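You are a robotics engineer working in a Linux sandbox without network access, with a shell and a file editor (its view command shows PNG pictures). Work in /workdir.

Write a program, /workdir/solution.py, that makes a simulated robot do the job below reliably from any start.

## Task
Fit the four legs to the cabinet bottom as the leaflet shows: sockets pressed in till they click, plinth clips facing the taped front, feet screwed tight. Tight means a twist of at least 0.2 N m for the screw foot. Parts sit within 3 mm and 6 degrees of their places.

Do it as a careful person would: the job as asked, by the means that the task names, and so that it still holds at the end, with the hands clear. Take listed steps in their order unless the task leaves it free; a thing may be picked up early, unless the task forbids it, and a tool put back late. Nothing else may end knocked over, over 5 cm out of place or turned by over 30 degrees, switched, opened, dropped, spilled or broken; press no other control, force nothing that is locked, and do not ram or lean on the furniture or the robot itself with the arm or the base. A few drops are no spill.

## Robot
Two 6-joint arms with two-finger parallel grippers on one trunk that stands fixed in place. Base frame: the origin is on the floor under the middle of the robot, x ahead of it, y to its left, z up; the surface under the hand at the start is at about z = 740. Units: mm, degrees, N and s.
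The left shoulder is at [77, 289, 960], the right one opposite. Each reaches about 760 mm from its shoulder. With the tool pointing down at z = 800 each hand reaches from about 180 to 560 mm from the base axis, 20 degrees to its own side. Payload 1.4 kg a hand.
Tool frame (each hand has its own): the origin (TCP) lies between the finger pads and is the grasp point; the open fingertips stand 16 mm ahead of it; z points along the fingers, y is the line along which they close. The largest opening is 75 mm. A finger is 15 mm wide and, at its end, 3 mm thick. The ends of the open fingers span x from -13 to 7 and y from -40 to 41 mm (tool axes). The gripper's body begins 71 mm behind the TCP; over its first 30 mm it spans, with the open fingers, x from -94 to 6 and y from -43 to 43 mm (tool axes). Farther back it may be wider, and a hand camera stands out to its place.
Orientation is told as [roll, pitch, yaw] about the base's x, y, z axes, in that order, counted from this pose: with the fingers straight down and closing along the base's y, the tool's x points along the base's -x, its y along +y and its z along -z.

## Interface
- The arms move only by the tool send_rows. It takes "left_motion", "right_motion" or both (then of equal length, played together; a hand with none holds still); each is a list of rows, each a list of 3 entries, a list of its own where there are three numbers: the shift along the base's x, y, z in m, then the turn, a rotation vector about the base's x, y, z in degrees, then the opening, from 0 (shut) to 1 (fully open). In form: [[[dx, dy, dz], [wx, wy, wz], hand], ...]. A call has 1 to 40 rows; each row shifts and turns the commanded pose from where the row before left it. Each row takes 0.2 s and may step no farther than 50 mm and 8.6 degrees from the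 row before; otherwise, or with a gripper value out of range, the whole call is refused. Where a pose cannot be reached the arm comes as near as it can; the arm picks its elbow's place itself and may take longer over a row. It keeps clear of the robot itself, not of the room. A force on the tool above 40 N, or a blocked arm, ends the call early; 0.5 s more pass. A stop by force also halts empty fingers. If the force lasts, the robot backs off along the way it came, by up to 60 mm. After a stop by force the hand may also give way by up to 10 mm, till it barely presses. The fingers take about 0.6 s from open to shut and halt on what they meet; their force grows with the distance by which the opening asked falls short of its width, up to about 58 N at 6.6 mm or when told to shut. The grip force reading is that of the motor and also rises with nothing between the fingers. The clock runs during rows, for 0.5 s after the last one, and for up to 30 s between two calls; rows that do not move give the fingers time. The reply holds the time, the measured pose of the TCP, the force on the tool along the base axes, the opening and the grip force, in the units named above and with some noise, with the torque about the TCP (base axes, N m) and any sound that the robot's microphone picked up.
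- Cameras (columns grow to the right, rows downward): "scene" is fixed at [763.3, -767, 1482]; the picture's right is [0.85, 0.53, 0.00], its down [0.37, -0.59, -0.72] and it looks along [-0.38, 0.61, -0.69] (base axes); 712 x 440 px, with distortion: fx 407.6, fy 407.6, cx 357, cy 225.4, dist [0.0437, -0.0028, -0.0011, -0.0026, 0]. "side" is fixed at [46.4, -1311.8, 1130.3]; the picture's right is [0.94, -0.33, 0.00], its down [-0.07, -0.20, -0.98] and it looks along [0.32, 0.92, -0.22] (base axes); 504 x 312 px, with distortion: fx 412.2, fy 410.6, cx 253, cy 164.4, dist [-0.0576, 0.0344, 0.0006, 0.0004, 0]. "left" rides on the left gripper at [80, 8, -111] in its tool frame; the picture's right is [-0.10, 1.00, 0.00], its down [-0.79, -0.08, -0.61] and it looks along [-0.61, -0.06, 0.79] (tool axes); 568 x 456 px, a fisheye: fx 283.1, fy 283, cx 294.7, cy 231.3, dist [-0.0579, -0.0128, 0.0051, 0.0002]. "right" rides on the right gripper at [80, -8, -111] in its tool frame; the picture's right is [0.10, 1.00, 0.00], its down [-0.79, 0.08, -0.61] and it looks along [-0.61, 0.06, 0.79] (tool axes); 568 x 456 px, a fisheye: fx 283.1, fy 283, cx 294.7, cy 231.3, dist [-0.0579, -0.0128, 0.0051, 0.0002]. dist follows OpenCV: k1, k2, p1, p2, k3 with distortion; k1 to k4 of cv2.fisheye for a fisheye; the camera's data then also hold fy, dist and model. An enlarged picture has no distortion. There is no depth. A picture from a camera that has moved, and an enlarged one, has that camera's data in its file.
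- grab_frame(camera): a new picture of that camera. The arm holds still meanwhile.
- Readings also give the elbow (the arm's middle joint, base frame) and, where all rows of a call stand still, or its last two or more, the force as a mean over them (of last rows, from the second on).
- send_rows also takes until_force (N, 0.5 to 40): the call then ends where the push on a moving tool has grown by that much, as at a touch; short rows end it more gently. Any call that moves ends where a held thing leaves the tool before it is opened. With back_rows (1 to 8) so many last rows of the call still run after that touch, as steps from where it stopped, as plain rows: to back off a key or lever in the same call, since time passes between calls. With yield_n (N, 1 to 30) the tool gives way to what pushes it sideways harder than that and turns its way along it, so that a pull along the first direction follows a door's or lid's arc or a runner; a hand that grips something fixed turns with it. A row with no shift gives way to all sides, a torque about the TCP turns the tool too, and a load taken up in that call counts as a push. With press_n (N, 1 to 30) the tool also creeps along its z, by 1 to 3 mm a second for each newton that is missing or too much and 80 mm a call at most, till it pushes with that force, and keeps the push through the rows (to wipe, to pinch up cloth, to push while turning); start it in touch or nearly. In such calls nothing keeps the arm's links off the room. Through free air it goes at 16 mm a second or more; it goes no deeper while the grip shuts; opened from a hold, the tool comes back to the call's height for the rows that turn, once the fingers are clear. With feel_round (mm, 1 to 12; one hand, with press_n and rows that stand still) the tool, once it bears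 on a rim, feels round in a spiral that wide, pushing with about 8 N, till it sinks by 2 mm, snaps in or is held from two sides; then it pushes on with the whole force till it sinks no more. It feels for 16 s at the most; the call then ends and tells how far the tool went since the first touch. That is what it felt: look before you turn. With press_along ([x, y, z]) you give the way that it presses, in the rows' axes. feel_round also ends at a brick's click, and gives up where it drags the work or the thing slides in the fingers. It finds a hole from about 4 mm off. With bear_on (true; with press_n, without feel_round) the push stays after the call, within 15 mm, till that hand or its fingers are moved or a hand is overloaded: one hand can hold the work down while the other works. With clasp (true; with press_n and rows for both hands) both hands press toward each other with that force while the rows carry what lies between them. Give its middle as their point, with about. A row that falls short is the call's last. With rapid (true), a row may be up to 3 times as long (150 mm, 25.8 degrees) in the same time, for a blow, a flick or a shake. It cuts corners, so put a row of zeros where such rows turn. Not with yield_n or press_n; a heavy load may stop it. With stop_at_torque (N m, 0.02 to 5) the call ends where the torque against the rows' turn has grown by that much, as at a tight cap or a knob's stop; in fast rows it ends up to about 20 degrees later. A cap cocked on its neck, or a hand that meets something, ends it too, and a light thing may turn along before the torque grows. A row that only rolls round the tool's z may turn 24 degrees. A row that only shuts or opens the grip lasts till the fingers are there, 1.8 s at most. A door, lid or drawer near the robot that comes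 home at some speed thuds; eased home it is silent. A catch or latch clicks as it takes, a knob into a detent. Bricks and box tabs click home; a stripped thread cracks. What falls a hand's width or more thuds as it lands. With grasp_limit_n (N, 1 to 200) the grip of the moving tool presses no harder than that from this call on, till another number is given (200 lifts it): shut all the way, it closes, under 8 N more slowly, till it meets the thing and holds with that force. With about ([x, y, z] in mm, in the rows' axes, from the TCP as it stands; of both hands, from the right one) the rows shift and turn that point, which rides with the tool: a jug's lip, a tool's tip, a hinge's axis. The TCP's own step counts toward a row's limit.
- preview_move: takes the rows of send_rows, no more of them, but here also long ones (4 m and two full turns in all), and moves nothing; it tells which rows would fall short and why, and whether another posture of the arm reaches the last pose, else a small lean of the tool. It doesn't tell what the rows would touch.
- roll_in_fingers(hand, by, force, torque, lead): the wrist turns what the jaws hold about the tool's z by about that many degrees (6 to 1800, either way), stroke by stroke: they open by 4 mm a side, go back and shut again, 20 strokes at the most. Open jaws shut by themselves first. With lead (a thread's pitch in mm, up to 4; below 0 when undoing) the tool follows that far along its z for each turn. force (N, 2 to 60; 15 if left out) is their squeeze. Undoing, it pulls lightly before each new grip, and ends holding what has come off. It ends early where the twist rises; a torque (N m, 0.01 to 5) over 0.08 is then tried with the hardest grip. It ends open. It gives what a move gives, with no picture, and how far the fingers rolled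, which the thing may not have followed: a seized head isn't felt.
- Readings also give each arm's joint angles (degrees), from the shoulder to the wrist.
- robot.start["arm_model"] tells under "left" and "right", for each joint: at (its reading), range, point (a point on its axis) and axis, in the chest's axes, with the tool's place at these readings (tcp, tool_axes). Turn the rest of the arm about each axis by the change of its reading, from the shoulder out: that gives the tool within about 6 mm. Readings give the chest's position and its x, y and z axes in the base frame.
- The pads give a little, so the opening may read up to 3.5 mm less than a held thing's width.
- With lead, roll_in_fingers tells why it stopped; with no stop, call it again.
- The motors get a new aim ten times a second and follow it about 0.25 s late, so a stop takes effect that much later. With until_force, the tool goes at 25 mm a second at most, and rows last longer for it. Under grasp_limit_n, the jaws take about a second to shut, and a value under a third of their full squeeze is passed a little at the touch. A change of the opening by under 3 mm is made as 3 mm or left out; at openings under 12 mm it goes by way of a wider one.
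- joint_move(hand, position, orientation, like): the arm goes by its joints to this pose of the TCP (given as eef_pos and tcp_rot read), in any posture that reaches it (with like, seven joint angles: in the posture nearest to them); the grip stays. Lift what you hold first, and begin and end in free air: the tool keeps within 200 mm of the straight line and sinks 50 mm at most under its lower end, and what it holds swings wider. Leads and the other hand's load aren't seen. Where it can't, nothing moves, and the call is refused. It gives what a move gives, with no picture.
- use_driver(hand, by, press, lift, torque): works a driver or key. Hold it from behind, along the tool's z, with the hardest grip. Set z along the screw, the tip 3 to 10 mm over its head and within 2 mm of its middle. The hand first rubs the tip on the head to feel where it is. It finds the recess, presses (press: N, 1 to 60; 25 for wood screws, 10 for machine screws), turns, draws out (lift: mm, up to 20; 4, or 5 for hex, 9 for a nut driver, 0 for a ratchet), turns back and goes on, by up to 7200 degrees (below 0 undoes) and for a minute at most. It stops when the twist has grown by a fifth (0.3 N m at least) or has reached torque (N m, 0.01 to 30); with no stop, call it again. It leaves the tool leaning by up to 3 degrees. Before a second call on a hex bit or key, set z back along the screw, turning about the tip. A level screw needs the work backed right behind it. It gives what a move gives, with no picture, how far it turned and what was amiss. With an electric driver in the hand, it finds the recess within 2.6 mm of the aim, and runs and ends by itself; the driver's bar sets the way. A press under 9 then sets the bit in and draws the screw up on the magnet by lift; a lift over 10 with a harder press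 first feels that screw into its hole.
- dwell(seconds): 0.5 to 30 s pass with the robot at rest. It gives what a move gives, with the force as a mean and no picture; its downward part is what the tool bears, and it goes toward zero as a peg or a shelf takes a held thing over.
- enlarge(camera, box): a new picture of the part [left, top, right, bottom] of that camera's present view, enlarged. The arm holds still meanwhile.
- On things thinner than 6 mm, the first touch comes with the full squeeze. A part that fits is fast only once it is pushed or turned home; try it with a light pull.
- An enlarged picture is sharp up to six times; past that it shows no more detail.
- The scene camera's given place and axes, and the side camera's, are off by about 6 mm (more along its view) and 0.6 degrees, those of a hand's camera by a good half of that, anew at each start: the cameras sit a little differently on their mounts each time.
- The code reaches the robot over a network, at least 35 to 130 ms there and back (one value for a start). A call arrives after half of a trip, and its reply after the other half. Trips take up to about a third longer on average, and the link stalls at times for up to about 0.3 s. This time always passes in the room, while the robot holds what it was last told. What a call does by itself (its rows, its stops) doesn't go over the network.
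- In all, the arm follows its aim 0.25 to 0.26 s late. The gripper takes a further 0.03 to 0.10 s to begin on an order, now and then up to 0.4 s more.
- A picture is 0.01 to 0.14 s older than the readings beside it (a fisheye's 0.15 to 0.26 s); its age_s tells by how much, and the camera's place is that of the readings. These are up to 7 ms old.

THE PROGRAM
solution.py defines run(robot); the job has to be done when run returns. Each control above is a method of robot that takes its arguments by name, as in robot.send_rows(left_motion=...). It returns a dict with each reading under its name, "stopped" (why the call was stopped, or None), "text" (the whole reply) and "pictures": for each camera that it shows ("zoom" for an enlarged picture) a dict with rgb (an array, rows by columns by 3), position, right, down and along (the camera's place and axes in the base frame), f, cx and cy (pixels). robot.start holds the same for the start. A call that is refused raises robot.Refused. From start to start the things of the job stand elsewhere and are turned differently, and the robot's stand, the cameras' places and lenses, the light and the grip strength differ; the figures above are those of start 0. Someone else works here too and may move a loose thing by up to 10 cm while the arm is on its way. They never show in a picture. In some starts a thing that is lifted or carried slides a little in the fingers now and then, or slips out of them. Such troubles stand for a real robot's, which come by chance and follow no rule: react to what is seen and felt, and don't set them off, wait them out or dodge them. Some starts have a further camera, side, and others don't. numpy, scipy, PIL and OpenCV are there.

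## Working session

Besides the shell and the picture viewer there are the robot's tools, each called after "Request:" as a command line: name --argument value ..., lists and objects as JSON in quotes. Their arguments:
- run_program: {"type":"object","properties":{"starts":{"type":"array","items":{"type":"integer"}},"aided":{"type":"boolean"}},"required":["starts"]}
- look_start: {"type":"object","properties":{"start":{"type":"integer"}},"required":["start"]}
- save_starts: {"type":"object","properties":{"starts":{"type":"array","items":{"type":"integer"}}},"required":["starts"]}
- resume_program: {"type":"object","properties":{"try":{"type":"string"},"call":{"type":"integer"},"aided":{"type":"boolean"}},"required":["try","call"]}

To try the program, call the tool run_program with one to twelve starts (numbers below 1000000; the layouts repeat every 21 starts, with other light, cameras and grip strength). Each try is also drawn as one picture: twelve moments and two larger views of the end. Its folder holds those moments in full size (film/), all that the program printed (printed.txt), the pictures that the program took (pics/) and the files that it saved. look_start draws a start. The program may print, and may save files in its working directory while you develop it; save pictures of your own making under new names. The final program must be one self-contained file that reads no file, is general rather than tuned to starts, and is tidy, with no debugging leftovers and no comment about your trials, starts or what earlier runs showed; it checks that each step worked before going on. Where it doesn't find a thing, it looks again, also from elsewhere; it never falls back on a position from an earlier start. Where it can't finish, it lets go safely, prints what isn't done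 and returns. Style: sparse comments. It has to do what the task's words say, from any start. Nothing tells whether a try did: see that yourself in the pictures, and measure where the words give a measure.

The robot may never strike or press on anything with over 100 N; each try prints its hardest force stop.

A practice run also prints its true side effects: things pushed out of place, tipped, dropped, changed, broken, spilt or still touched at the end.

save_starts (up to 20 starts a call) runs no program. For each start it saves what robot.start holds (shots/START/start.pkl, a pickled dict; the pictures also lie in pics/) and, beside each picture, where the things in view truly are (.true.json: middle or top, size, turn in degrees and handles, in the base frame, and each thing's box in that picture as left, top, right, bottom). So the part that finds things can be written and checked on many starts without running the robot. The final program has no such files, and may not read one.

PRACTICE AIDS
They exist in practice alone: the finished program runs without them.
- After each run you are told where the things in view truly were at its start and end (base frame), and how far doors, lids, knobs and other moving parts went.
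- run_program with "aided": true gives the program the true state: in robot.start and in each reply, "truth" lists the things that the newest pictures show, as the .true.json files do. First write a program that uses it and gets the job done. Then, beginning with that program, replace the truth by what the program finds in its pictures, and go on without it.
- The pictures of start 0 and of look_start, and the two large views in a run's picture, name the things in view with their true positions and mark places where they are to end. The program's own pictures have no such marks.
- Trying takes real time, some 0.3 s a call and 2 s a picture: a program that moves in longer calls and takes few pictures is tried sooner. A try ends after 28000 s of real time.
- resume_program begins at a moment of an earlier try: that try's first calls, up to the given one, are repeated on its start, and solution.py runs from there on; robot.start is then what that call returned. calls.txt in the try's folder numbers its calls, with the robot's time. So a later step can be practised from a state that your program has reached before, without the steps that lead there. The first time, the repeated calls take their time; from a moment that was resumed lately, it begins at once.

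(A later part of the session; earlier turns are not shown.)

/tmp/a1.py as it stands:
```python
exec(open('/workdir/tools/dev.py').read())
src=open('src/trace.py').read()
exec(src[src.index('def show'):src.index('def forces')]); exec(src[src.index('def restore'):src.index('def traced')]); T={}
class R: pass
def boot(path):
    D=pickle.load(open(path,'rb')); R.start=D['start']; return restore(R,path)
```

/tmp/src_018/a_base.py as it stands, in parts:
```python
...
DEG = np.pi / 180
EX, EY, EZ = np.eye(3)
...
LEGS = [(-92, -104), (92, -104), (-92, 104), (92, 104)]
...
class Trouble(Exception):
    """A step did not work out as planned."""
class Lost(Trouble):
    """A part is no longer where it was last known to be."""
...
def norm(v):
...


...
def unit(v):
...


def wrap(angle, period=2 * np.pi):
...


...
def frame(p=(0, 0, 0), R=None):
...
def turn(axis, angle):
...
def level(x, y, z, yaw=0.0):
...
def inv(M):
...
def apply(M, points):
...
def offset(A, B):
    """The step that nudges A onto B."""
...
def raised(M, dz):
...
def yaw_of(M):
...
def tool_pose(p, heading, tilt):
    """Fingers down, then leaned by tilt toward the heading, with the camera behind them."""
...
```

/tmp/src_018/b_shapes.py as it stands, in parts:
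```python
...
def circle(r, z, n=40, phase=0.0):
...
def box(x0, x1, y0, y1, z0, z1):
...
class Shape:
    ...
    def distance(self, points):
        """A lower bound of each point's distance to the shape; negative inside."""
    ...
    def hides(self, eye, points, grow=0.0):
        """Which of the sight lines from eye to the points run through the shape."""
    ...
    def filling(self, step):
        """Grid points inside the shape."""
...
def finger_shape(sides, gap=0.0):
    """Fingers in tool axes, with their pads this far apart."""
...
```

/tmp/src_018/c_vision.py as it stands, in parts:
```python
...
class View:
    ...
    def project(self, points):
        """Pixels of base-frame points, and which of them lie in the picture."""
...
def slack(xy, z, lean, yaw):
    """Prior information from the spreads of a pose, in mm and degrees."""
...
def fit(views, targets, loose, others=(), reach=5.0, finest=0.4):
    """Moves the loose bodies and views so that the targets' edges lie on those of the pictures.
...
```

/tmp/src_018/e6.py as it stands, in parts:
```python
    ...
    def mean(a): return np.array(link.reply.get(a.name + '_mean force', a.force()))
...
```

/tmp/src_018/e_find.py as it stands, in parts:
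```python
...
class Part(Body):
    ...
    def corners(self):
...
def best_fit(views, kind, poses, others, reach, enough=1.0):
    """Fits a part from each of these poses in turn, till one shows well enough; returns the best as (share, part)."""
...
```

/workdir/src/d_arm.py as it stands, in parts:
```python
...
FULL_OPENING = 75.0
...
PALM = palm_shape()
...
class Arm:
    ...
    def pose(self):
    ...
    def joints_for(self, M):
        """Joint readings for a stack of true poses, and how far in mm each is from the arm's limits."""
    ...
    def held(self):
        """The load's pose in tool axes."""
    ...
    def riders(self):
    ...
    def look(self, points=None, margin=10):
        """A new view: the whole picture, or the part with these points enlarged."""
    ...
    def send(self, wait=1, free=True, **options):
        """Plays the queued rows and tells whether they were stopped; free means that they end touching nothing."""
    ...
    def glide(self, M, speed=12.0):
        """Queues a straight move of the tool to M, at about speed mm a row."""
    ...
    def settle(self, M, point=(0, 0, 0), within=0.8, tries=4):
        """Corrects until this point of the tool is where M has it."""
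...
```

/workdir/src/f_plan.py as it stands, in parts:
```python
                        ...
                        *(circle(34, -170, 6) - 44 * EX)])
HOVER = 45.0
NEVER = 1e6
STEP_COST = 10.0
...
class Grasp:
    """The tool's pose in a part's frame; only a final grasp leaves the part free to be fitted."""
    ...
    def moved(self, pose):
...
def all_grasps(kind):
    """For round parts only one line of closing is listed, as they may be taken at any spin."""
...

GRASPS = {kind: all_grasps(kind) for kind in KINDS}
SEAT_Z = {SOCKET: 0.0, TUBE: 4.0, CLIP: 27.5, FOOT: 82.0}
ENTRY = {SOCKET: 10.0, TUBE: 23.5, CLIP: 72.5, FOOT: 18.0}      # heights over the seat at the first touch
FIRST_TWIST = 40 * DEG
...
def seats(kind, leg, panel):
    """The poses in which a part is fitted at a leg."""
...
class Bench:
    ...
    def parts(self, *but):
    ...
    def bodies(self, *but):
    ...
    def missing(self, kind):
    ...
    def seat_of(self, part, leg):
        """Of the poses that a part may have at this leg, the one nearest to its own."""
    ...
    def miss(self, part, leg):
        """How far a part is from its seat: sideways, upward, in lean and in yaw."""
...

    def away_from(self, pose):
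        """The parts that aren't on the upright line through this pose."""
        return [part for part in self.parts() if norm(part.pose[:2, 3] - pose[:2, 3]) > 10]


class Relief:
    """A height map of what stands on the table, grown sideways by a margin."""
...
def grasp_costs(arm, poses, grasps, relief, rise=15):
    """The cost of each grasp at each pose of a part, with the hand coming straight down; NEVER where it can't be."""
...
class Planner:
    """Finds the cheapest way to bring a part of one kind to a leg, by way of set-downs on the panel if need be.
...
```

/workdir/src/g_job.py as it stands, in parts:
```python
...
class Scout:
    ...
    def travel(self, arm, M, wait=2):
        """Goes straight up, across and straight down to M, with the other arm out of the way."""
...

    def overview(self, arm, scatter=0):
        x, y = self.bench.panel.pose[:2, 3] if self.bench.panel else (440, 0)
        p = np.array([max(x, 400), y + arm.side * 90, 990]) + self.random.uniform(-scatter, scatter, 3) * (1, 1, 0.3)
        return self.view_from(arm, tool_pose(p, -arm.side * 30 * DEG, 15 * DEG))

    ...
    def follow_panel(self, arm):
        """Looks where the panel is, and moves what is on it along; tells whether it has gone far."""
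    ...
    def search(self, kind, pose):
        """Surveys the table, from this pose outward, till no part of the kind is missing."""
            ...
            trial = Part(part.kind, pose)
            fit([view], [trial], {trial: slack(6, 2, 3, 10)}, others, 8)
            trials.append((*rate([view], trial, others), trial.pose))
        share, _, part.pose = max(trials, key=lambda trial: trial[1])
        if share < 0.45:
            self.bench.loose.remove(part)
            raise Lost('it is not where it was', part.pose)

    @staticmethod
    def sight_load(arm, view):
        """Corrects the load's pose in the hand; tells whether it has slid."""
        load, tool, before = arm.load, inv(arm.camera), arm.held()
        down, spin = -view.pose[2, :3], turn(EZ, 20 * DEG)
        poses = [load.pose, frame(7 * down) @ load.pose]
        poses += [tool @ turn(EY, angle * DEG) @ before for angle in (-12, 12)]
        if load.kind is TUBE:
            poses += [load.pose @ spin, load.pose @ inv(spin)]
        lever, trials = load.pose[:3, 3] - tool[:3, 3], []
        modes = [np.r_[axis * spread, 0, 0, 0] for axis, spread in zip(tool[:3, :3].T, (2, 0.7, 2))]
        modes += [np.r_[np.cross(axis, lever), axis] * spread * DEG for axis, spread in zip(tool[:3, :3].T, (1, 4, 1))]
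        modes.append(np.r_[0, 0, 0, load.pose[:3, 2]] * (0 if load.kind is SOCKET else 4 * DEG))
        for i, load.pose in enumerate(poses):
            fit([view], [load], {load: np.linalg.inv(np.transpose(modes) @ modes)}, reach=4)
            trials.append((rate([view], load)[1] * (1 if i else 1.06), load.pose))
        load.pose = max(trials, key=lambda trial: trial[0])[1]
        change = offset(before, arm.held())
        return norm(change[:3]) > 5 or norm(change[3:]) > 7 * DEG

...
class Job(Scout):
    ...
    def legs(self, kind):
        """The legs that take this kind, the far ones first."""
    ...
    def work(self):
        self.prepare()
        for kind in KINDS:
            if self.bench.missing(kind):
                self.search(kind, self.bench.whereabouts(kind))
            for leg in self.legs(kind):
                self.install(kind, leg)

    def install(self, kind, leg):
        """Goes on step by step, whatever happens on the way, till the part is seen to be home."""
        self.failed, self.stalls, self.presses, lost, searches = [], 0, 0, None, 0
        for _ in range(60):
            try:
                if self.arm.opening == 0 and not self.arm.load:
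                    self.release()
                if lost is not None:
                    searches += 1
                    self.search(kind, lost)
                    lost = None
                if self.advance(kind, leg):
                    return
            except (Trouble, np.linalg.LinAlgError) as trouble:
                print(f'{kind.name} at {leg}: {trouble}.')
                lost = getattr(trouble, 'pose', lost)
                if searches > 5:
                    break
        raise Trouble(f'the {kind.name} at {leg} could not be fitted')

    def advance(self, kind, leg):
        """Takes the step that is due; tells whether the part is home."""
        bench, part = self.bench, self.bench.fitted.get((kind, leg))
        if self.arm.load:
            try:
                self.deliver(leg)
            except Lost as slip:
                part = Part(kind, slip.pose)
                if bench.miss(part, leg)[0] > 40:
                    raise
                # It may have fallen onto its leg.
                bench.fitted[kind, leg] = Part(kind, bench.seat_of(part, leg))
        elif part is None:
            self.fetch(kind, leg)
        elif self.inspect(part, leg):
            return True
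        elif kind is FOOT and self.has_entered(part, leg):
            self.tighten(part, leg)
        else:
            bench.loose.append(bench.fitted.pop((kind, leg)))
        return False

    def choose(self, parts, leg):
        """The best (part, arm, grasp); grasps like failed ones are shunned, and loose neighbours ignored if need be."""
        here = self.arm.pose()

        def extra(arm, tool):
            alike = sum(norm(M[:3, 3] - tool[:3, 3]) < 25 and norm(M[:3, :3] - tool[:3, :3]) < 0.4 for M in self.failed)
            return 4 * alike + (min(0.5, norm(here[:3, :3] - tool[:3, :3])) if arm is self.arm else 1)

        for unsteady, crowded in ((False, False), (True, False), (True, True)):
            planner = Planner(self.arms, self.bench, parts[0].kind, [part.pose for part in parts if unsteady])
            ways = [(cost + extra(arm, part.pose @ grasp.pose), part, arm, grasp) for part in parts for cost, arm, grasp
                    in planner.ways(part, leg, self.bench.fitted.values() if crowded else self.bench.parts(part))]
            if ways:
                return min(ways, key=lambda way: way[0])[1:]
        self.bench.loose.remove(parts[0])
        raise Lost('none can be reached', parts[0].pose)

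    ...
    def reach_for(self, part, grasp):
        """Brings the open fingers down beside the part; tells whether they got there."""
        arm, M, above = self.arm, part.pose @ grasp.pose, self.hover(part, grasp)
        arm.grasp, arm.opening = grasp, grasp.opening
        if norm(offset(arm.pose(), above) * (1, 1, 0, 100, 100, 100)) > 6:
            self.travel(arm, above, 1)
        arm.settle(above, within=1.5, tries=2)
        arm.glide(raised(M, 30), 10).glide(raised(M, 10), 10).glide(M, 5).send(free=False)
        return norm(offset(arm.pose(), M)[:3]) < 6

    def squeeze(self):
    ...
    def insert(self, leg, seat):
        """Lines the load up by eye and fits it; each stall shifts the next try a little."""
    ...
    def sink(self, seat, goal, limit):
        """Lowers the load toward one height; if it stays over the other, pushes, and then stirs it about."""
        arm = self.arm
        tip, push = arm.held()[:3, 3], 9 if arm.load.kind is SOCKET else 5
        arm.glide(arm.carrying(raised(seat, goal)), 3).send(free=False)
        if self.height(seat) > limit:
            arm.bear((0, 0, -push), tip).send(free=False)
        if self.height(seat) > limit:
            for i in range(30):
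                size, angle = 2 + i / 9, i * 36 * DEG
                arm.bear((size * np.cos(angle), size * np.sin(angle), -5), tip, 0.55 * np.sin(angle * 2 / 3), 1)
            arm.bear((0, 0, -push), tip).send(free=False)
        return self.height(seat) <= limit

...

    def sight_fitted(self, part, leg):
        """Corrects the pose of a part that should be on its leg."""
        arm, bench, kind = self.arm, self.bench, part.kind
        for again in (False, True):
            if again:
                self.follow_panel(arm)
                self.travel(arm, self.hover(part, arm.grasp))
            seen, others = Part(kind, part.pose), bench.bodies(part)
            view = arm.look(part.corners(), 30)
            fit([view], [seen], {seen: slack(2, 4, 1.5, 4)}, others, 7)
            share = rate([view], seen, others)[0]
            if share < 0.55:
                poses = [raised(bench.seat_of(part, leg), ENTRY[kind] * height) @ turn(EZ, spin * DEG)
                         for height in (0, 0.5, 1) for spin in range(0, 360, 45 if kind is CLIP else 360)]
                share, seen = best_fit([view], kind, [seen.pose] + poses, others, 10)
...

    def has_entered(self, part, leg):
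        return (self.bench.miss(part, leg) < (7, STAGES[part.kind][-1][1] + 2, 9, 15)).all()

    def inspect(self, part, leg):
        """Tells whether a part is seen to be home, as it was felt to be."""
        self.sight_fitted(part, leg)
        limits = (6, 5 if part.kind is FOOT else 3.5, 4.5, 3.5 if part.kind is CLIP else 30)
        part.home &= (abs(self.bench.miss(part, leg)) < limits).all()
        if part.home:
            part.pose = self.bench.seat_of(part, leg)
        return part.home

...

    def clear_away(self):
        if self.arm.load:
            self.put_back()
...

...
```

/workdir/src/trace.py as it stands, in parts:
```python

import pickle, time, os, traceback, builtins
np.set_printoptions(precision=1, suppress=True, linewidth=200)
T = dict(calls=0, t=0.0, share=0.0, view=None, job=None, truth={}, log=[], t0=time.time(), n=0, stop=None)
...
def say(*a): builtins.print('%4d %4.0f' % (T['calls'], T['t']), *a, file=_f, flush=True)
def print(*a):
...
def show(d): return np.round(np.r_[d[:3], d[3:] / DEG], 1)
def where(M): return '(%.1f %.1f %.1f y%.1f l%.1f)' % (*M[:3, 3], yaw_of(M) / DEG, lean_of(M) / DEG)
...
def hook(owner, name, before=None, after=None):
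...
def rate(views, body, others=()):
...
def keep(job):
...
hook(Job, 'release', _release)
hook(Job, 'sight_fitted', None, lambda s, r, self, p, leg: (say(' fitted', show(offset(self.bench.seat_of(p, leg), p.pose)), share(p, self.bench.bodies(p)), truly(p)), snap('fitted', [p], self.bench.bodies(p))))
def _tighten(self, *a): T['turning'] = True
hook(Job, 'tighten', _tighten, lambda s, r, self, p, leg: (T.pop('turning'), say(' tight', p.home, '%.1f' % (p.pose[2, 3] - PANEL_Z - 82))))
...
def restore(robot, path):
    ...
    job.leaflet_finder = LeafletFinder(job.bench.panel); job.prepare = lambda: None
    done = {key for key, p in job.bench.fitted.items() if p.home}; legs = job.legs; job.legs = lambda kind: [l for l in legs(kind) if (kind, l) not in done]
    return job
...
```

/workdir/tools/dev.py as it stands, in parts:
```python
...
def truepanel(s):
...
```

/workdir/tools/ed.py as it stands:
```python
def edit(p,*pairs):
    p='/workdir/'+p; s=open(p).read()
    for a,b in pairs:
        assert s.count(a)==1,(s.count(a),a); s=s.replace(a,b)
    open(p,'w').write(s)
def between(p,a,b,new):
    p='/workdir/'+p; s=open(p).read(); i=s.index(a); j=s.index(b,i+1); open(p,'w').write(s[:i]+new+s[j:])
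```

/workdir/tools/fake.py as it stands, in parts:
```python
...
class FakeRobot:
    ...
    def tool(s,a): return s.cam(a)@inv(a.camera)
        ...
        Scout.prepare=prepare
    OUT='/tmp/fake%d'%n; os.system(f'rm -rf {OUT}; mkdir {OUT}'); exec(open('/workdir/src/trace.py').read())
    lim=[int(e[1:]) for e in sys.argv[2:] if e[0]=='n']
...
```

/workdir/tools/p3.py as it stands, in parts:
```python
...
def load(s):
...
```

```bash
cd /workdir && python3 - <<'E'
import sys; sys.path.insert(0,'tools')
from ed import *
edit('src/f_plan.py',
("""GRASPS = {kind: all_grasps(kind) for kind in KINDS}
SEAT_Z = {SOCKET: 0.0, TUBE: 4.0, CLIP: 27.5, FOOT: 82.0}
""",'''def all_pushes(side):
    """Ways to lay the shut fingertips against one end of a fitted clip's plate, clear of the foot and in plain sight."""
    hand, foot = finger_shape((-1, 1)), frame(EZ * (SEAT_Z[FOOT] - SEAT_Z[CLIP]))
    tips = hand.filling(2)
    tips = tips[tips[:, 2] > -20]
    leg = np.vstack([circle(r, z, 24) for r, z in ((21, 0), (21, 20), (16, 35), (18.7, 55), (18.7, 70), (28.6, 88), (28.6, 99))])
    marks = CLIP.shape.points[CLIP.shape.points[:, 1] < -15]
    pushes = []
    for heading, tilt, roll in itertools.product(range(0, 360, 15), range(-30, 61, 10), range(-24, 25, 12)):
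        M = tool_pose((0, -31, 8), heading * DEG, tilt * DEG) @ turn(EX, roll * DEG) @ frame(-11 * EZ)
        x, y, z = apply(M, tips).T
        M[0, 3] += side * (22.9 - (side * x)[(abs(y + 30) < 2) & (z < 20)].min())
        inside, eye = apply(inv(M), leg), apply(M, (80, 0, -111))
        if min(hand.distance(inside).min(), PALM.distance(inside).min() - 3) > 4:
            hidden = FOOT.shape.hides(apply(inv(foot), eye), apply(inv(foot), marks), 2)
            hidden |= hand.hides(np.array([80, 0, -111]), apply(inv(M), marks))
            hidden |= TUBE.shape.hides(eye + 25 * EZ, marks + 25 * EZ)
            if hidden.mean() < 0.5:
                pushes.append(Grasp(M, 0, 0, cost=6 * hidden.mean()))
    return pushes


SEAT_Z = {SOCKET: 0.0, TUBE: 4.0, CLIP: 27.5, FOOT: 82.0}
GRASPS = {kind: all_grasps(kind) for kind in KINDS}
PUSH_GAP = 9 * DEG
'''))
s=open('src/f_plan.py').read()
s+='''
    def push(self, clip, leg, side):
        """(cost, arm, the push, the same drawn back and outward) for each way to turn a clip from this end of its plate."""
        pushes = all_pushes(side)
        back = turn(EZ, side * PUSH_GAP) @ frame(12 * unit((side * 0.6, -0.8, 0)))
        starts = [push.moved(back @ push.pose) for push in pushes]
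        poses = np.array([clip.pose, self.bench.seat_of(clip, leg)])
        whole, others = Relief(self.bench, self.bench.parts()), Relief(self.bench, self.bench.away_from(clip.pose))
        options = []
        for arm in self.arms:
            costs = grasp_costs(arm, poses, pushes, others).max(0) + grasp_costs(arm, poses[:1], starts, whole, 30)[0]
            options += [(cost + push.cost, arm, push, start) for cost, push, start in zip(costs, pushes, starts) if cost < NEVER]
        return options
'''
open('src/f_plan.py','w').write(s)
E
cat > /tmp/d3.py <<'E'
exec(open('/tmp/a1.py').read())
t=time.time(); P=all_pushes(1); print(len(P),time.time()-t)
_ap={s:all_pushes(s) for s in (1,-1)}; all_pushes=lambda s:_ap[s]
for d in sorted(glob.glob('runs/018_start*')):
    job=boot(sorted(glob.glob(d+'/state*.pkl'))[-1]); B=job.bench; B.loose=[]
    for k in KINDS:
        for l in LEGS[:k.count]: B.fitted[k,l]=Part(k,seats(k,l,B.panel)[0])
    print(d,where(B.panel.pose))
    for leg in LEGS[:2]:
        for side in (1,-1):
            c=B.fitted[CLIP,leg]; c.pose=B.seat_of(c,leg)@turn(EZ,side*10*DEG)
            o=Planner(job.arms,B,CLIP).push(c,leg,side)
            if o: b=min(o,key=lambda x:x[0]); print('  ',leg,side,len(o),'%.1f hid %.2f'%(b[0],b[2].cost/6),hand(b[1],c.pose@b[2].pose),'rel',hand(b[1],b[2].pose)[1:-8])
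            else: print('  ',leg,side,'NONE')
E
python3 /tmp/d3.py
```

```text
124 0.7163968086242676
runs/018_start21 (444.7 19.5 758.0 y172.0 l0.0)
   (-92, -104) 1 46 4.5 hid 0.13 l(517 147 801 h-58 t50 r0 room91) rel (32 -38 15 h120 t50 r0 r
   (-92, -104) -1 1 7.9 hid 0.05 l(584 140 799 h-73 t61 r-6 room46) rel (-23 -39 13 h125 t61 r-6 r
   (92, -104) 1 37 4.0 hid 0.06 l(342 171 803 h53 t-31 r-10 room87) rel (25 -36 17 h-129 t-31 r-10 r
   (92, -104) -1 20 4.7 hid 0.04 l(405 160 803 h31 t-11 r-24 room102) rel (-28 -35 18 h-131 t-11 r-24 r
runs/018_start24 (470.2 -10.6 758.0 y-76.0 l0.0)
   (-92, -104) 1 27 4.5 hid 0.01 l(326 14 803 h-100 t-11 r24 room104) rel (28 -36 18 h-34 t-11 r24 r
   (-92, -104) -1 19 4.0 hid 0.02 l(314 85 803 h70 t-31 r-10 room69) rel (-34 -30 17 h156 t-31 r-10 r
   (92, -104) 1 63 3.3 hid 0.00 r(375 -168 804 h-55 t-20 r11 room90) rel (33 -32 18 h11 t-20 r11 r
   (92, -104) -1 60 4.5 hid 0.13 l(351 -96 801 h-26 t50 r0 room98) rel (-32 -38 15 h60 t50 r0 r
runs/018_start25 (460.2 -35.0 758.0 y-79.9 l0.0)
   (-92, -104) 1 19 4.5 hid 0.01 l(318 -1 803 h-104 t-11 r24 room105) rel (28 -36 18 h-34 t-11 r24 r
   (-92, -104) -1 18 4.2 hid 0.02 l(311 71 803 h66 t-31 r-10 room63) rel (-34 -30 17 h156 t-31 r-10 r
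   (92, -104) 1 44 3.2 hid 0.00 r(355 -185 804 h-59 t-20 r11 room96) rel (33 -32 18 h11 t-20 r11 r
   (92, -104) -1 25 4.6 hid 0.06 l(337 -118 803 h-156 t-31 r10 room56) rel (-25 -37 17 h-66 t-31 r10 r
runs/018_start27 (480.3 9.3 758.0 y-84.0 l0.0)
   (-92, -104) 1 32 4.5 hid 0.01 l(341 54 803 h-108 t-11 r24 room100) rel (28 -36 18 h-34 t-11 r24 r
   (-92, -104) -1 31 3.7 hid 0.02 l(339 126 803 h62 t-31 r-10 room84) rel (-34 -30 17 h156 t-31 r-10 r
   (92, -104) 1 72 3.4 hid 0.00 r(364 -133 804 h-63 t-20 r11 room71) rel (33 -32 18 h11 t-20 r11 r
   (92, -104) -1 47 4.3 hid 0.06 l(352 -65 803 h-145 t-31 r10 room73) rel (-25 -36 17 h-51 t-31 r10 r
runs/018_start28 (540.6 -9.6 758.0 y-87.9 l0.0)
   (-92, -104) 1 76 4.4 hid 0.13 r(403 39 801 h42 t50 r0 room107) rel (32 -38 15 h120 t50 r0 r
   (-92, -104) -1 74 3.6 hid 0.00 l(406 115 804 h71 t-20 r-11 room61) rel (-33 -32 18 h169 t-20 r-11 r
   (92, -104) 1 68 3.4 hid 0.00 r(415 -144 804 h-67 t-20 r11 room77) rel (33 -32 18 h11 t-20 r11 r
   (92, -104) -1 77 4.4 hid 0.13 l(407 -68 801 h-38 t50 r0 room111) rel (-32 -38 15 h60 t50 r0 r
runs/018_start29 (450.2 62.9 758.0 y10.1 l0.0)
   (-92, -104) 1 14 4.9 hid 0.04 r(416 -79 803 h-29 t-11 r24 room95) rel (28 -35 18 h-49 t-11 r24 r
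   (-92, -104) -1 47 4.1 hid 0.06 r(353 -93 803 h-66 t-31 r10 room78) rel (-25 -37 17 h-66 t-31 r10 r
   (92, -104) 1 NONE
   (92, -104) -1 36 4.6 hid 0.13 r(527 -62 801 h60 t50 r0 room85) rel (-32 -38 15 h60 t50 r0 r
runs/018_start31 (459.7 -48.6 758.0 y-84.4 l0.0)
   (-92, -104) 1 17 4.5 hid 0.01 l(320 -4 803 h-109 t-11 r24 room105) rel (28 -36 18 h-34 t-11 r24 r
   (-92, -104) -1 21 4.0 hid 0.02 l(320 69 803 h62 t-31 r-10 room72) rel (-34 -30 17 h156 t-31 r-10 r
   (92, -104) 1 26 3.5 hid 0.00 r(343 -190 804 h-64 t-20 r11 room68) rel (33 -32 18 h11 t-20 r11 r
   (92, -104) -1 25 4.6 hid 0.06 l(331 -123 803 h-145 t-31 r10 room66) rel (-25 -36 17 h-51 t-31 r10 r
runs/018_start34 (535.0 34.7 758.0 y-100.0 l0.0)
   (-92, -104) 1 75 4.5 hid 0.13 r(410 111 801 h30 t50 r0 room103) rel (32 -38 15 h120 t50 r0 r
   (-92, -104) -1 58 3.4 hid 0.01 l(428 184 804 h74 t-20 r-11 room88) rel (-32 -33 18 h-176 t-20 r-11 r
   (92, -104) 1 103 3.9 hid 0.00 l(383 -68 804 h-107 t-10 r12 room56) rel (30 -34 19 h-17 t-10 r12 r
   (92, -104) -1 56 4.7 hid 0.13 l(392 5 801 h-50 t50 r0 room73) rel (-32 -38 15 h60 t50 r0 r
runs/018_start36 (504.6 10.0 758.0 y-83.9 l0.0)
   (-92, -104) 1 67 4.5 hid 0.01 l(365 54 803 h-108 t-11 r24 room107) rel (28 -36 18 h-34 t-11 r24 r
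   (-92, -104) -1 87 3.9 hid 0.02 l(363 126 803 h62 t-31 r-10 room81) rel (-34 -30 17 h156 t-31 r-10 r
   (92, -104) 1 62 3.3 hid 0.00 r(389 -133 804 h-63 t-20 r11 room93) rel (33 -32 18 h11 t-20 r11 r
   (92, -104) -1 85 4.4 hid 0.13 l(375 -58 801 h-34 t50 r0 room117) rel (-32 -38 15 h60 t50 r0 r
runs/018_start38 (535.4 25.1 758.0 y-91.9 l0.0)
   (-92, -104) 1 80 4.4 hid 0.13 r(401 83 801 h38 t50 r0 room119) rel (32 -38 15 h120 t50 r0 r
   (-92, -104) -1 65 3.4 hid 0.00 l(410 159 804 h67 t-20 r-11 room82) rel (-33 -32 18 h169 t-20 r-11 r
   (92, -104) 1 75 3.8 hid 0.00 r(401 -100 804 h-71 t-20 r11 room54) rel (33 -32 18 h11 t-20 r11 r
   (92, -104) -1 77 4.5 hid 0.13 l(398 -24 801 h-42 t50 r0 room100) rel (-32 -38 15 h60 t50 r0 r
runs/018_start39 (520.4 -60.2 758.0 y-91.9 l0.0)
   (-92, -104) 1 73 4.6 hid 0.01 l(388 3 803 h-116 t-11 r24 room99) rel (28 -36 18 h-34 t-11 r24 r
   (-92, -104) -1 78 3.8 hid 0.00 l(395 74 804 h67 t-20 r-11 room56) rel (-33 -32 18 h169 t-20 r-11 r
   (92, -104) 1 62 3.3 hid 0.00 r(386 -185 804 h-71 t-20 r11 room85) rel (33 -32 18 h11 t-20 r11 r
   (92, -104) -1 79 4.3 hid 0.13 l(383 -109 801 h-42 t50 r0 room131) rel (-32 -38 15 h60 t50 r0 r
runs/018_start40 (430.4 -10.2 758.0 y-176.0 l0.0)
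   (-92, -104) 1 44 4.6 hid 0.06 l(482 129 803 h65 t-31 r-10 room67) rel (25 -36 17 h-129 t-31 r-10 r
   (-92, -104) -1 6 5.9 hid 0.09 l(546 131 804 h39 t-0 r-24 room61) rel (-28 -34 18 h-135 t-0 r-24 r
   (92, -104) 1 16 4.2 hid 0.06 l(298 116 803 h65 t-31 r-10 room74) rel (25 -36 17 h-129 t-31 r-10 r
   (92, -104) -1 28 4.5 hid 0.01 l(363 120 803 h28 t-11 r-24 room101) rel (-28 -36 18 h-146 t-11 r-24 r
```

```bash
cd /workdir && python3 - <<'E'
import sys; sys.path.insert(0,'tools')
from ed import *
between('src/f_plan.py','def all_pushes','SEAT_Z = {','''def all_pushes(side):
    """Ways to turn a fitted clip with the shut fingertips, clear of the foot and in plain sight.

    They bear on this side's end of the plate, or on the face of its other wing.
    """
    hand, foot = finger_shape((-1, 1)), frame(EZ * (SEAT_Z[FOOT] - SEAT_Z[CLIP]))
    tips = hand.filling(2)
    tips = tips[tips[:, 2] > -20]
    leg = [circle(r, z, 24) for r, z in ((21, 0), (21, 20), (16, 35), (18.7, 55), (18.7, 70), (28.6, 88), (28.6, 99))]
    leg = np.vstack([*leg, box(-2, 2, -32, -28, 0, 20)])
    marks = CLIP.shape.points[CLIP.shape.points[:, 1] < -15]
    contacts = [((side * 23, -30.5, 8), -side * EX, 0), ((-side * 17, -33, 8), EY, 2)]
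    pushes = []
    for (spot, way, cost), heading, tilt, roll in itertools.product(contacts, range(0, 360, 15), range(-30, 61, 10),
                                                                    range(-24, 25, 12)):
        M = tool_pose(spot, heading * DEG, tilt * DEG) @ turn(EX, roll * DEG) @ frame(-11 * EZ)
        P = apply(M, tips) - spot
        M[:3, 3] -= way * (P @ way)[(abs(P @ np.cross(EZ, way)) < 3) & (P[:, 2] < 12)].max()
        inside, eye = apply(inv(M), leg), apply(M, EYE)
        if min(hand.distance(inside).min(), PALM.distance(inside).min() - 3) > 4:
            hidden = FOOT.shape.hides(apply(inv(foot), eye), apply(inv(foot), marks), 2)
            hidden |= hand.hides(EYE, apply(inv(M), marks))
            hidden |= TUBE.shape.hides(eye + 25 * EZ, marks + 25 * EZ)
            if hidden.mean() < 0.5:
                pushes.append(Grasp(M, 0, 0, cost=cost + 6 * hidden.mean()))
    return pushes


''')
edit('src/f_plan.py',("HOVER = 45.0\n","EYE = np.array([80.0, 0, -111])\nHOVER = 45.0\n"),
("""        back = turn(EZ, side * PUSH_GAP) @ frame(12 * unit((side * 0.6, -0.8, 0)))
        starts = [push.moved(back @ push.pose) for push in pushes]
""","""        starts = [push.moved(turn(EZ, side * PUSH_GAP) @ frame(12 * unit(push.pose[:3, 3] * (1, 1, 0))) @ push.pose)
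                  for push in pushes]
"""))
E
cat > /tmp/d3.py <<'E'
exec(open('/tmp/a1.py').read())
t=time.time(); P=all_pushes(1); print(len(P),time.time()-t)
_ap={s:all_pushes(s) for s in (1,-1)}; all_pushes=lambda s:_ap[s]
job=boot('runs/018_start31/state0461.pkl'); B=job.bench; p0=B.panel.pose; L0=B.leaflet
for s in range(21):
    try: P=truepanel(s)
    except Exception: print(s,'no truth'); continue
    B.loose=[]; B.panel.pose=frame((-27,27,0))@P if 0 else P; B.leaflet=level(P[0,3]+200,P[1,3],740,wrap(yaw_of(P),np.pi/2)); out=''
    for k in KINDS:
        for l in LEGS[:k.count]: B.fitted[k,l]=Part(k,seats(k,l,B.panel)[0])
    for leg in LEGS[:2]:
        for side in (1,-1):
            c=B.fitted[CLIP,leg]; c.pose=B.seat_of(c,leg)@turn(EZ,side*10*DEG)
            o=Planner(job.arms,B,CLIP).push(c,leg,side)
            if o: b=min(o,key=lambda x:x[0]); out+=' | %3d %.1f %s'%(len(o),b[0],'end ' if b[2].pose[0,3]*side>0 else 'face')
            else: out+=' | NONE'
    print(s,where(P),out)
E
python3 /tmp/d3.py
```

```text
258 1.1699542999267578
0 (453.0 1.0 758.0 y175.0 l0.0)  |  72 4.4 end  |  40 7.1 end  |  80 3.9 end  |  73 4.6 end 
1 (462.0 -30.0 758.0 y-94.0 l0.0)  |  43 4.2 end  |  44 3.5 end  |  34 3.8 end  |  34 4.3 end 
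2 (511.0 45.0 758.0 y173.0 l0.0)  |  49 4.6 end  |  19 8.6 face | 105 3.9 end  |  65 4.9 end 
3 (468.0 3.0 758.0 y-81.0 l0.0)  |  36 4.5 end  |  29 3.8 end  |  94 3.6 end  |  69 4.1 end 
4 (455.0 -19.0 758.0 y-81.0 l0.0)  |  20 4.5 end  |  22 3.8 end  |  45 3.5 end  |  42 4.2 end 
5 (495.0 54.0 758.0 y-74.0 l0.0)  |  80 4.4 end  |  58 3.8 end  | 179 3.5 end  | 189 4.1 end 
6 (472.0 24.0 758.0 y-85.0 l0.0)  |  42 4.4 end  |  39 3.7 end  |  89 3.9 end  |  71 4.1 end 
7 (539.0 3.0 758.0 y-87.0 l0.0)  | 185 4.4 end  | 184 3.4 end  | 187 3.9 end  | 185 4.5 end 
8 (490.0 49.0 758.0 y8.0 l0.0)  |  77 4.9 end  | 134 4.0 end  |  24 8.5 face |  50 4.4 end 
9 (517.0 52.0 758.0 y78.0 l0.0)  |   2 8.3 end  |   9 6.2 end  |   1 9.5 end  |   1 9.9 end 
10 (433.0 -17.0 758.0 y-84.0 l0.0)  |   2 7.4 end  |  15 3.8 end  |  21 3.8 end  |   5 8.1 face
11 (502.0 75.0 758.0 y-93.0 l0.0)  | 115 4.3 end  |  80 3.3 end  | 153 3.5 end  | 134 4.7 end 
12 (484.0 -45.0 758.0 y-82.0 l0.0)  |  63 4.4 end  |  69 4.0 end  | 102 3.3 end  | 121 4.4 end 
13 (535.0 52.0 758.0 y-104.0 l0.0)  | 149 4.5 end  | 144 3.3 end  | 206 3.2 end  | 172 5.0 end 
14 (385.0 47.0 758.0 y92.0 l0.0)  |   2 8.0 end  |  14 6.2 end  |  18 4.8 end  |   3 7.8 end 
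15 (521.0 -3.0 758.0 y-82.0 l0.0)  | 153 4.4 end  | 165 3.8 end  | 177 3.5 end  | 185 4.4 end 
16 (485.0 -3.0 758.0 y-82.0 l0.0)  |  60 4.5 end  |  60 3.8 end  | 127 3.5 end  | 133 4.2 end 
17 (535.0 11.0 758.0 y-93.0 l0.0)  | 184 4.3 end  | 167 3.3 end  | 201 4.0 end  | 185 4.5 end 
18 (530.0 -61.0 758.0 y-92.0 l0.0)  | 192 4.5 end  | 195 3.6 end  | 181 3.7 end  | 181 4.4 end 
19 (421.0 -10.0 758.0 y-178.0 l0.0)  |  90 4.1 end  |  59 5.2 end  |  59 4.5 end  |  68 4.6 end 
20 no truth
```

```bash
cd /workdir && python3 - <<'E'
import sys; sys.path.insert(0,'tools')
from ed import *
edit('src/f_plan.py',
("""    They bear on this side's end of the plate, or on the face of its other wing.
""","""    They bear on this side's wing of the plate, at its end or from behind, or on the other wing's face.
"""),
("((-side * 17, -33, 8), EY, 2)]","((side * 19, -27, 8), -EY, 2), ((-side * 17, -33, 8), EY, 2)]"),
("""    for (spot, way, cost), heading, tilt, roll in itertools.product(contacts, range(0, 360, 15), range(-30, 61, 10),
                                                                    range(-24, 25, 12)):
""","""    tilts = np.r_[-40:41:10, 45:61:5]
    for (spot, way, cost), heading, tilt, roll in itertools.product(contacts, range(0, 360, 10), tilts, range(-28, 29, 14)):
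"""),
("""            if hidden.mean() < 0.5:
                pushes.append(Grasp(M, 0, 0, cost=cost + 6 * hidden.mean()))
""","""            pushes.append(Grasp(M, 0, 0, cost=cost + 10 * hidden.mean()))
"""))
E
sed -i "s/'end ' if b\[2\].pose\[0,3\]\*side>0 else 'face'/'%4.1f'%b[2].cost+hand(b[1],c.pose@b[2].pose).split(' ',3)[3]/" /tmp/d3.py; python3 /tmp/d3.py
```

```text
1211 2.419243097305298
0 (453.0 1.0 758.0 y175.0 l0.0)  | 233 4.4  0.4h85 t-40 r0 room62) | 157 7.0  2.1h95 t-40 r0 room41) | 389 3.7  0.4h85 t-40 r0 room70) | 344 3.7  0.4h75 t-40 r0 room75)
1 (462.0 -30.0 758.0 y-94.0 l0.0)  | 208 4.6  0.5h153 t-31 r-12 room72) | 258 3.6  0.0h61 t-21 r-13 room71) | 196 4.1  0.2h-51 t-31 r12 room84) | 150 4.6  0.6h-151 t-31 r12 room75)
2 (511.0 45.0 758.0 y173.0 l0.0)  | 154 5.1  1.2h-57 t50 r0 room73) |  92 8.6  2.1h88 t-33 r-24 room66) | 451 3.6  0.4h83 t-40 r0 room76) | 317 4.1  0.4h83 t-40 r0 room68)
3 (468.0 3.0 758.0 y-81.0 l0.0)  | 163 4.0  0.4h-131 t-40 r0 room64) | 190 4.1  0.2h56 t-31 r-12 room78) | 415 3.6  0.0h-56 t-21 r13 room74) | 295 3.7  0.2h139 t-40 r0 room73)
4 (455.0 -19.0 758.0 y-81.0 l0.0)  |  95 5.0  0.0h-106 t-11 r28 room97) | 128 4.2  0.2h56 t-31 r-12 room71) | 257 3.6  0.0h-56 t-21 r13 room76) | 210 4.6  0.5h-148 t-31 r12 room82)
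5 (495.0 54.0 758.0 y-74.0 l0.0)  | 310 3.6  0.3h-134 t-40 r0 room78) | 312 4.1  0.2h63 t-31 r-12 room77) | 680 3.6  0.0h-49 t-21 r13 room80) | 656 3.9  0.2h146 t-40 r0 room71)
6 (472.0 24.0 758.0 y-85.0 l0.0)  | 194 3.6  0.4h-135 t-40 r0 room78) | 223 3.9  0.0h70 t-21 r-13 room55) | 408 4.1  0.2h-42 t-31 r12 room85) | 301 3.9  0.4h145 t-40 r0 room76)
7 (539.0 3.0 758.0 y-87.0 l0.0)  | 634 3.9  0.4h-137 t-40 r0 room70) | 685 3.6  0.0h68 t-21 r-13 room80) | 679 3.8  0.0h-62 t-21 r13 room62) | 636 4.1  0.4h143 t-40 r0 room65)
8 (490.0 49.0 758.0 y8.0 l0.0)  | 343 4.7  0.4h-72 t-40 r0 room45) | 554 4.4  0.8h-62 t-40 r0 room66) |  99 8.9  2.8h-57 t-11 r28 room55) | 161 4.9  1.2h58 t50 r0 room99)
9 (517.0 52.0 758.0 y78.0 l0.0)  |   7 10.1  3.7h-54 t61 r-7 room75) |  44 7.3  2.4h49 t51 r9 room86) |   5 10.9  3.7h-54 t61 r-7 room56) |   3 11.7  3.7h30 t61 r7 room25)
10 (433.0 -17.0 758.0 y-84.0 l0.0)  |  19 5.9  0.4h-23 t-41 r11 room52) |  84 4.2  0.2h53 t-31 r-12 room67) | 138 3.9  0.0h-59 t-21 r13 room59) |  44 5.1  0.4h35 t-41 r-11 room66)
11 (502.0 75.0 758.0 y-93.0 l0.0)  | 427 3.6  0.2h-133 t-40 r0 room68) | 363 3.5  0.0h62 t-21 r-13 room94) | 619 3.6  0.0h-105 t-10 r14 room77) | 471 4.2  0.2h157 t-40 r0 room57)
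12 (484.0 -45.0 758.0 y-82.0 l0.0)  | 276 3.8  0.3h-142 t-40 r0 room72) | 342 4.1  0.2h55 t-31 r-12 room85) | 414 3.5  0.0h-57 t-21 r13 room88) | 447 3.5  0.2h138 t-40 r0 room75)
13 (535.0 52.0 758.0 y-104.0 l0.0)  | 508 4.9  1.2h26 t50 r0 room92) | 524 3.3  0.0h78 t-10 r-14 room78) | 782 3.3  0.0h-116 t-10 r14 room90) | 610 4.6  0.4h156 t-40 r0 room52)
14 (385.0 47.0 758.0 y92.0 l0.0)  |  13 9.6  3.5h-40 t53 r-18 room106) |  75 7.3  2.4h63 t51 r9 room79) | 105 4.6  1.0h92 t-40 r0 room63) |  23 9.6  3.5h44 t53 r18 room93)
15 (521.0 -3.0 758.0 y-82.0 l0.0)  | 558 3.8  0.3h-142 t-40 r0 room69) | 650 4.0  0.0h73 t-21 r-13 room60) | 661 3.6  0.0h-57 t-21 r13 room78) | 635 3.8  0.2h138 t-40 r0 room74)
16 (485.0 -3.0 758.0 y-82.0 l0.0)  | 269 3.6  0.3h-142 t-40 r0 room76) | 311 4.1  0.2h55 t-31 r-12 room85) | 510 3.6  0.0h-57 t-21 r13 room75) | 501 3.7  0.2h138 t-40 r0 room74)
17 (535.0 11.0 758.0 y-93.0 l0.0)  | 607 3.7  0.2h-133 t-40 r0 room74) | 635 3.5  0.0h62 t-21 r-13 room102) | 743 4.2  0.2h-50 t-31 r12 room84) | 649 4.0  0.3h147 t-40 r0 room63)
18 (530.0 -61.0 758.0 y-92.0 l0.0)  | 654 4.0  0.4h-142 t-40 r0 room70) | 711 3.7  0.0h63 t-21 r-13 room72) | 676 3.7  0.0h-67 t-21 r13 room70) | 622 3.8  0.4h138 t-40 r0 room72)
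19 (421.0 -10.0 758.0 y-178.0 l0.0)  | 301 4.2  0.6h82 t-40 r0 room69) | 228 5.0  0.4h92 t-40 r0 room44) | 264 4.3  0.8h72 t-40 r0 room64) | 299 3.5  0.2h72 t-40 r0 room74)
20 no truth
```

```bash
cd /workdir && python3 - <<'E'
import sys; sys.path.insert(0,'tools')
from ed import *
s=open('src/f_plan.py').read(); i=s.index('    def push(self, clip'); s=s[:i]+'''    def pushes(self, clip, leg, side):
        """(cost, arm, push, the same drawn back and outward) for each way to turn a clip from this side."""
        pushes = all_pushes(side)
        outward = [frame(12 * unit(apply(push.pose, (-15, 0, -20)) * (1, 1, 0))) for push in pushes]
        starts = [push.moved(turn(EZ, side * PUSH_GAP) @ out @ push.pose) for push, out in zip(pushes, outward)]
        poses = np.array([clip.pose, self.bench.seat_of(clip, leg)])
        whole, others = Relief(self.bench, self.bench.parts()), Relief(self.bench, self.bench.away_from(clip.pose))
        options = []
        for arm in self.arms:
            costs = grasp_costs(arm, poses, pushes, others).max(0) + grasp_costs(arm, poses[:1], starts, whole, 30)[0]
            options += [(cost + push.cost, arm, push, start) for cost, push, start in zip(costs, pushes, starts) if cost < NEVER]
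        return options
'''; open('src/f_plan.py','w').write(s)
edit('src/f_plan.py',
("""    def away_from(self, pose):
""",'''    def mishaps(self, part, leg):
        """Poses in which a part may have stayed on its way down a leg."""
        seat, kind = self.seat_of(part, leg), part.kind
        spins = [turn(EZ, spin * DEG) for spin in range(0, 360, 45)]
        poses = [raised(seat, ENTRY[kind] * height) @ spin for height in (0, 0.5, 1) for spin in spins[:8 if kind is CLIP else 1]]
        if kind is FOOT:
            poses += [raised(seat, 14) @ spin @ turn(EX, lean * DEG) for spin in spins for lean in (20, 40)]
        return poses

    def away_from(self, pose):
'''))
between('src/g_job.py','    def sight_fitted','    def has_entered','''    def sight_fitted(self, part, leg):
        """Corrects the pose of a part that should be on its leg, looking from elsewhere if need be."""
        if not self.recognise(self.arm, part, leg):
            self.follow_panel(self.arm)
            for arm, M in self.viewpoints(part)[:3]:
                self.travel(arm, M, 3)
                if self.recognise(arm, part, leg, 25):
                    return
            raise Lost('it is not on its leg', part.pose)

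''')
edit('src/g_job.py',
("""    def overview(self, arm, scatter=0):
""",'''    def viewpoints(self, part):
        """(arm, pose of the tool) for close looks at a part: the best first, and each from another side."""
        marks, others, options = apply(part.pose, part.shape.points[::8]), self.bench.parts(part), []
        for arm in self.arms:
            probe, headroom = self.link.whole[arm.name], self.headroom(arm)
            probe.riders = arm.riders()
            for heading, tilt, back in itertools.product(np.arange(0, 360, 20) * DEG, (0, 20, 40), (0, 50, 100)):
                M = tool_pose(apply(level(*part.pose[:2, 3], 915, heading), -back * EX), heading, tilt * DEG)
                probe.pose = M @ arm.camera
                if arm.joints_for(M)[1] > 8 and headroom(M) > 14:
                    seen = probe.project(marks)[1] & ~probe.hidden(marks, others)
                    options.append((seen.mean() ** 2 / norm(probe.pose[:3, 3] - part.middle()), arm, M))
        chosen = []
        for _, arm, M in sorted(options, key=lambda option: -option[0]):
            if all(norm(apply(M, EYE) - apply(other, EYE)) > 120 for _, other in chosen):
                chosen.append((arm, M))
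        return chosen

    def overview(self, arm, scatter=0):
'''),
("""    @staticmethod
    def sight_load(arm, view):
""",'''    def recognise(self, arm, part, leg, within=6):
        """Looks at a part on its leg and corrects its pose; tells whether it shows there, or clearly within so many mm."""
        kind, others, trials = part.kind, self.bench.bodies(part), []
        view = arm.look(part.corners(), 30)
        for spin in (0, -12, 12) if kind is CLIP else (0,):
            seen = Part(kind, part.pose @ turn(EZ, spin * DEG))
            fit([view], [seen], {seen: slack(2, 4, 1.5, 4)}, others, 7)
            trials.append((*rate([view], seen, others), seen))
        share, _, seen = max(trials, key=lambda trial: trial[1])
        if share < (0.65 if kind is FOOT else 0.55):
            share, seen = best_fit([view], kind, [seen.pose] + self.bench.mishaps(part, leg), others, 10)
        if share < 0.45 or norm(seen.pose[:2, 3] - part.pose[:2, 3]) > (within if share > 0.65 else 6):
            return False
        part.pose = seen.pose
        return True

    @staticmethod
    def sight_load(arm, view):
'''),
("""        for i, load.pose in enumerate(poses):
            fit([view], [load], {load: np.linalg.inv(np.transpose(modes) @ modes)}, reach=4)
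            trials.append((rate([view], load)[1] * (1 if i else 1.06), load.pose))
""","""        for load.pose in poses:
            fit([view], [load], {load: np.linalg.inv(np.transpose(modes) @ modes)}, reach=4)
            shift, lean = np.linalg.norm((arm.held() - before)[:3, [3, 2]], axis=0)
            trials.append((rate([view], load)[1] * (1 + 0.35 * np.exp(-(shift / 4) ** 2 - (lean / (3 * DEG)) ** 2)), load.pose))
"""),
("""                self.install(kind, leg)

""","""                self.install(kind, leg)
        self.follow_panel(self.arm)
        for leg in self.legs(CLIP):
            self.square(leg)

"""),
("""                    searches += 1
                    self.search(kind, lost)
                    lost = None
""","""                    searches += 1
                    self.bench.fitted.pop((kind, leg), None)
                    self.search(kind, lost)
                    if self.bench.missing(kind):
                        self.suspect(kind, leg, lost)
                    lost = None
"""),
("""            except Lost as slip:
                part = Part(kind, slip.pose)
                if bench.miss(part, leg)[0] > 40:
                    raise
                # It may have fallen onto its leg.
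                bench.fitted[kind, leg] = Part(kind, bench.seat_of(part, leg))
""","""            except Lost as slip:
                if not self.suspect(kind, leg, slip.pose):
                    raise
"""),
("""    def advance(self, kind, leg):
""",'''    def suspect(self, kind, leg, pose):
        """A part that was lost close to its leg is taken to be on it; tells whether that is so here."""
        part = Part(kind, pose)
        near = self.bench.miss(part, leg)[0] < 40
        if near:
            self.bench.fitted[kind, leg] = Part(kind, self.bench.seat_of(part, leg))
        return near

    def advance(self, kind, leg):
'''),
("""    def choose(self, parts, leg):
        \"\"\"The best (part, arm, grasp); grasps like failed ones are shunned, and loose neighbours ignored if need be.\"\"\"
        here = self.arm.pose()

        def extra(arm, tool):
            alike = sum(norm(M[:3, 3] - tool[:3, 3]) < 25 and norm(M[:3, :3] - tool[:3, :3]) < 0.4 for M in self.failed)
            return 4 * alike + (min(0.5, norm(here[:3, :3] - tool[:3, :3])) if arm is self.arm else 1)
""","""    def reluctance(self, tool):
        \"\"\"The extra cost of a pose of the tool that is like failed ones.\"\"\"
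        return 4 * sum(norm(M[:3, 3] - tool[:3, 3]) < 25 and norm(M[:3, :3] - tool[:3, :3]) < 0.4 for M in self.failed) ** 2

    def choose(self, parts, leg):
        \"\"\"The best (part, arm, grasp); loose neighbours are ignored if need be.\"\"\"
        here = self.arm.pose()

        def extra(arm, tool):
            return self.reluctance(tool) + (min(0.5, norm(here[:3, :3] - tool[:3, :3])) if arm is self.arm else 1)
"""),
("""        return norm(offset(arm.pose(), M)[:3]) < 6
""","""        if 4 < norm(offset(arm.pose(), M)[:3]) < 12:
            arm.settle(M, within=2.5, tries=2)
        return norm(offset(arm.pose(), M)[:3]) < 6
"""),
("""        tip, push = arm.held()[:3, 3], 9 if arm.load.kind is SOCKET else 5
""","""        tip, push = arm.held()[:3, 3], 5
        if arm.load.kind is SOCKET:
            # Under a push the arm bends more than its motors tell, the more so the farther it reaches.
            push, limit = 9, limit + 1 - 3 * (norm((seat[:3, 3] - arm.chain.base)[:2]) / 650) ** 2
"""),
("""        self.sight_fitted(part, leg)
        x, y, z = part.pose[:3, 3]
""","""        self.sight_fitted(part, leg)
        if not self.has_entered(part, leg):
            return
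        x, y, z = part.pose[:3, 3]
"""),
("""    def clear_away(self):
""",'''    def square(self, leg):
        """Screwing a foot on can shake the clip under it round; this makes sure that it faces the front."""
        clip, self.failed = self.bench.fitted[CLIP, leg], []
        for attempt in range(8):
            clip.home = False
            try:
                for self.arm, M in self.viewpoints(clip)[:1]:
                    self.arm.opening = FULL_OPENING
                    self.travel(self.arm, M, 3)
                self.sight_fitted(clip, leg)
                clip.home = self.bench.miss(clip, leg)[3] < (3 if attempt < 3 else 4.5)
                if clip.home:
                    return
                self.push_round(clip, leg)
            except (Trouble, np.linalg.LinAlgError) as trouble:
                print(f'clip at {leg}: {trouble}.')

    def push_round(self, clip, leg):
        """Turns a clip toward the front with the shut fingertips, step by step and by eye."""
        seat = self.bench.seat_of(clip, leg)
        side = np.sign(yaw_of(inv(seat) @ clip.pose))

        def error():
            return side * yaw_of(inv(seat) @ clip.pose)

        def at(angle):
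            return frame((*middle, seat[2, 3]), seat[:3, :3]) @ turn(EZ, side * angle)

        middle = clip.pose[:2, 3]
        clip.pose = at(error())
        options = Planner(self.arms, self.bench, CLIP).pushes(clip, leg, side)
        if not options:
            raise Trouble('no room to turn it')
        _, arm, push, start = min(options, key=lambda option: option[0] + self.reluctance(clip.pose @ option[2].pose))
        self.failed.append(clip.pose @ push.pose)
        self.arm, arm.grasp, arm.opening = arm, push, 0
        self.travel(arm, clip.pose @ start.pose)
        arm.settle(clip.pose @ start.pose, within=1.5, tries=2)
        self.recognise(arm, clip, leg)
        middle, first = clip.pose[:2, 3], error()
        angle = first + PUSH_GAP
        try:
            arm.glide(at(angle) @ push.pose, 4).send(free=False)
            while error() > 1.2 * DEG and angle > -PUSH_GAP:
                angle -= error()
                arm.glide(at(angle) @ push.pose, 2).send(2, False)
                clip.pose = at(min(error(), angle))
                self.recognise(arm, clip, leg)
        finally:
            arm.glide(at(angle + PUSH_GAP) @ push.pose, 4).glide(at(first) @ start.pose, 6)
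            arm.glide(raised(at(first) @ start.pose, 115)).send()

    def clear_away(self):
'''))
edit('src/trace.py',
("""hook(Job, 'sight_fitted', None, lambda s, r, self, p, leg: (say(' fitted', show(""","""hook(Scout, 'recognise', None, lambda s, r, self, arm, p, leg, *a: (say(' fitted', r, show("""),
("""def _tighten(self""","""def _square(self, leg):
    say('== square', leg, 'real %.0f' % (time.time() - T['t0'])); keep(self); T['since'] = T['t']
hook(Job, 'square', _square)
hook(Job, 'push_round', None, lambda s, r, self, p, leg: say(' pushed', hand(self.arm, p.pose @ self.arm.grasp.pose), 'cost %.1f' % self.arm.grasp.cost, self.arm.grasp.pose[:3, 3]))
def _tighten(self"""),
("legs(kind) if (kind, l) not in done]","legs(kind) if (kind, l) not in done or T.get('final')]\n    _fp = job.follow_panel\n    def fp(arm):\n        T['final'] = sys._getframe(1).f_code.co_name == 'work' or T.get('final'); return _fp(arm)\n    job.follow_panel = fp"),
("import pickle, time,","import sys, pickle, time,"))
E
sed -i 's/\.push(c,leg/.pushes(c,leg/' /tmp/d3.py; python3 /tmp/d3.py | cut -c1-200 | grep -E '^(0|2|8|9|10|14) '
```

```text
0 (453.0 1.0 758.0 y175.0 l0.0)  | 237 4.4  0.4h85 t-40 r0 room62) | 157 7.0  2.1h95 t-40 r0 room41) | 398 3.7  0.4h85 t-40 r0 room70) | 345 3.7  0.4h75 t-40 r0 room75)
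2 (511.0 45.0 758.0 y173.0 l0.0)  | 154 5.1  1.2h-57 t50 r0 room73) |  92 8.6  2.1h88 t-33 r-24 room66) | 457 3.6  0.4h83 t-40 r0 room76) | 318 4.1  0.4h83 t-40 r0 room68)
8 (490.0 49.0 758.0 y8.0 l0.0)  | 345 4.7  0.4h-72 t-40 r0 room45) | 564 4.4  0.8h-62 t-40 r0 room66) |  98 9.0  2.8h-57 t-11 r28 room55) | 163 4.9  1.2h58 t50 r0 room99)
9 (517.0 52.0 758.0 y78.0 l0.0)  |   7 10.1  3.7h-54 t61 r-7 room75) |  44 7.3  2.4h49 t51 r9 room86) |   5 10.9  3.7h-54 t61 r-7 room56) |   3 11.7  3.7h30 t61 r7 room25)
10 (433.0 -17.0 758.0 y-84.0 l0.0)  |  25 6.2  0.4h-23 t-41 r11 room52) |  94 4.2  0.2h53 t-31 r-12 room67) | 146 3.8  0.0h-59 t-21 r13 room59) |  51 5.1  0.4h35 t-41 r-11 room66)
14 (385.0 47.0 758.0 y92.0 l0.0)  |  17 9.6  3.5h-40 t53 r-18 room106) |  78 7.3  2.4h63 t51 r9 room79) | 104 4.6  1.0h92 t-40 r0 room63) |  29 9.5  2.8h95 t-31 r12 room42)
```

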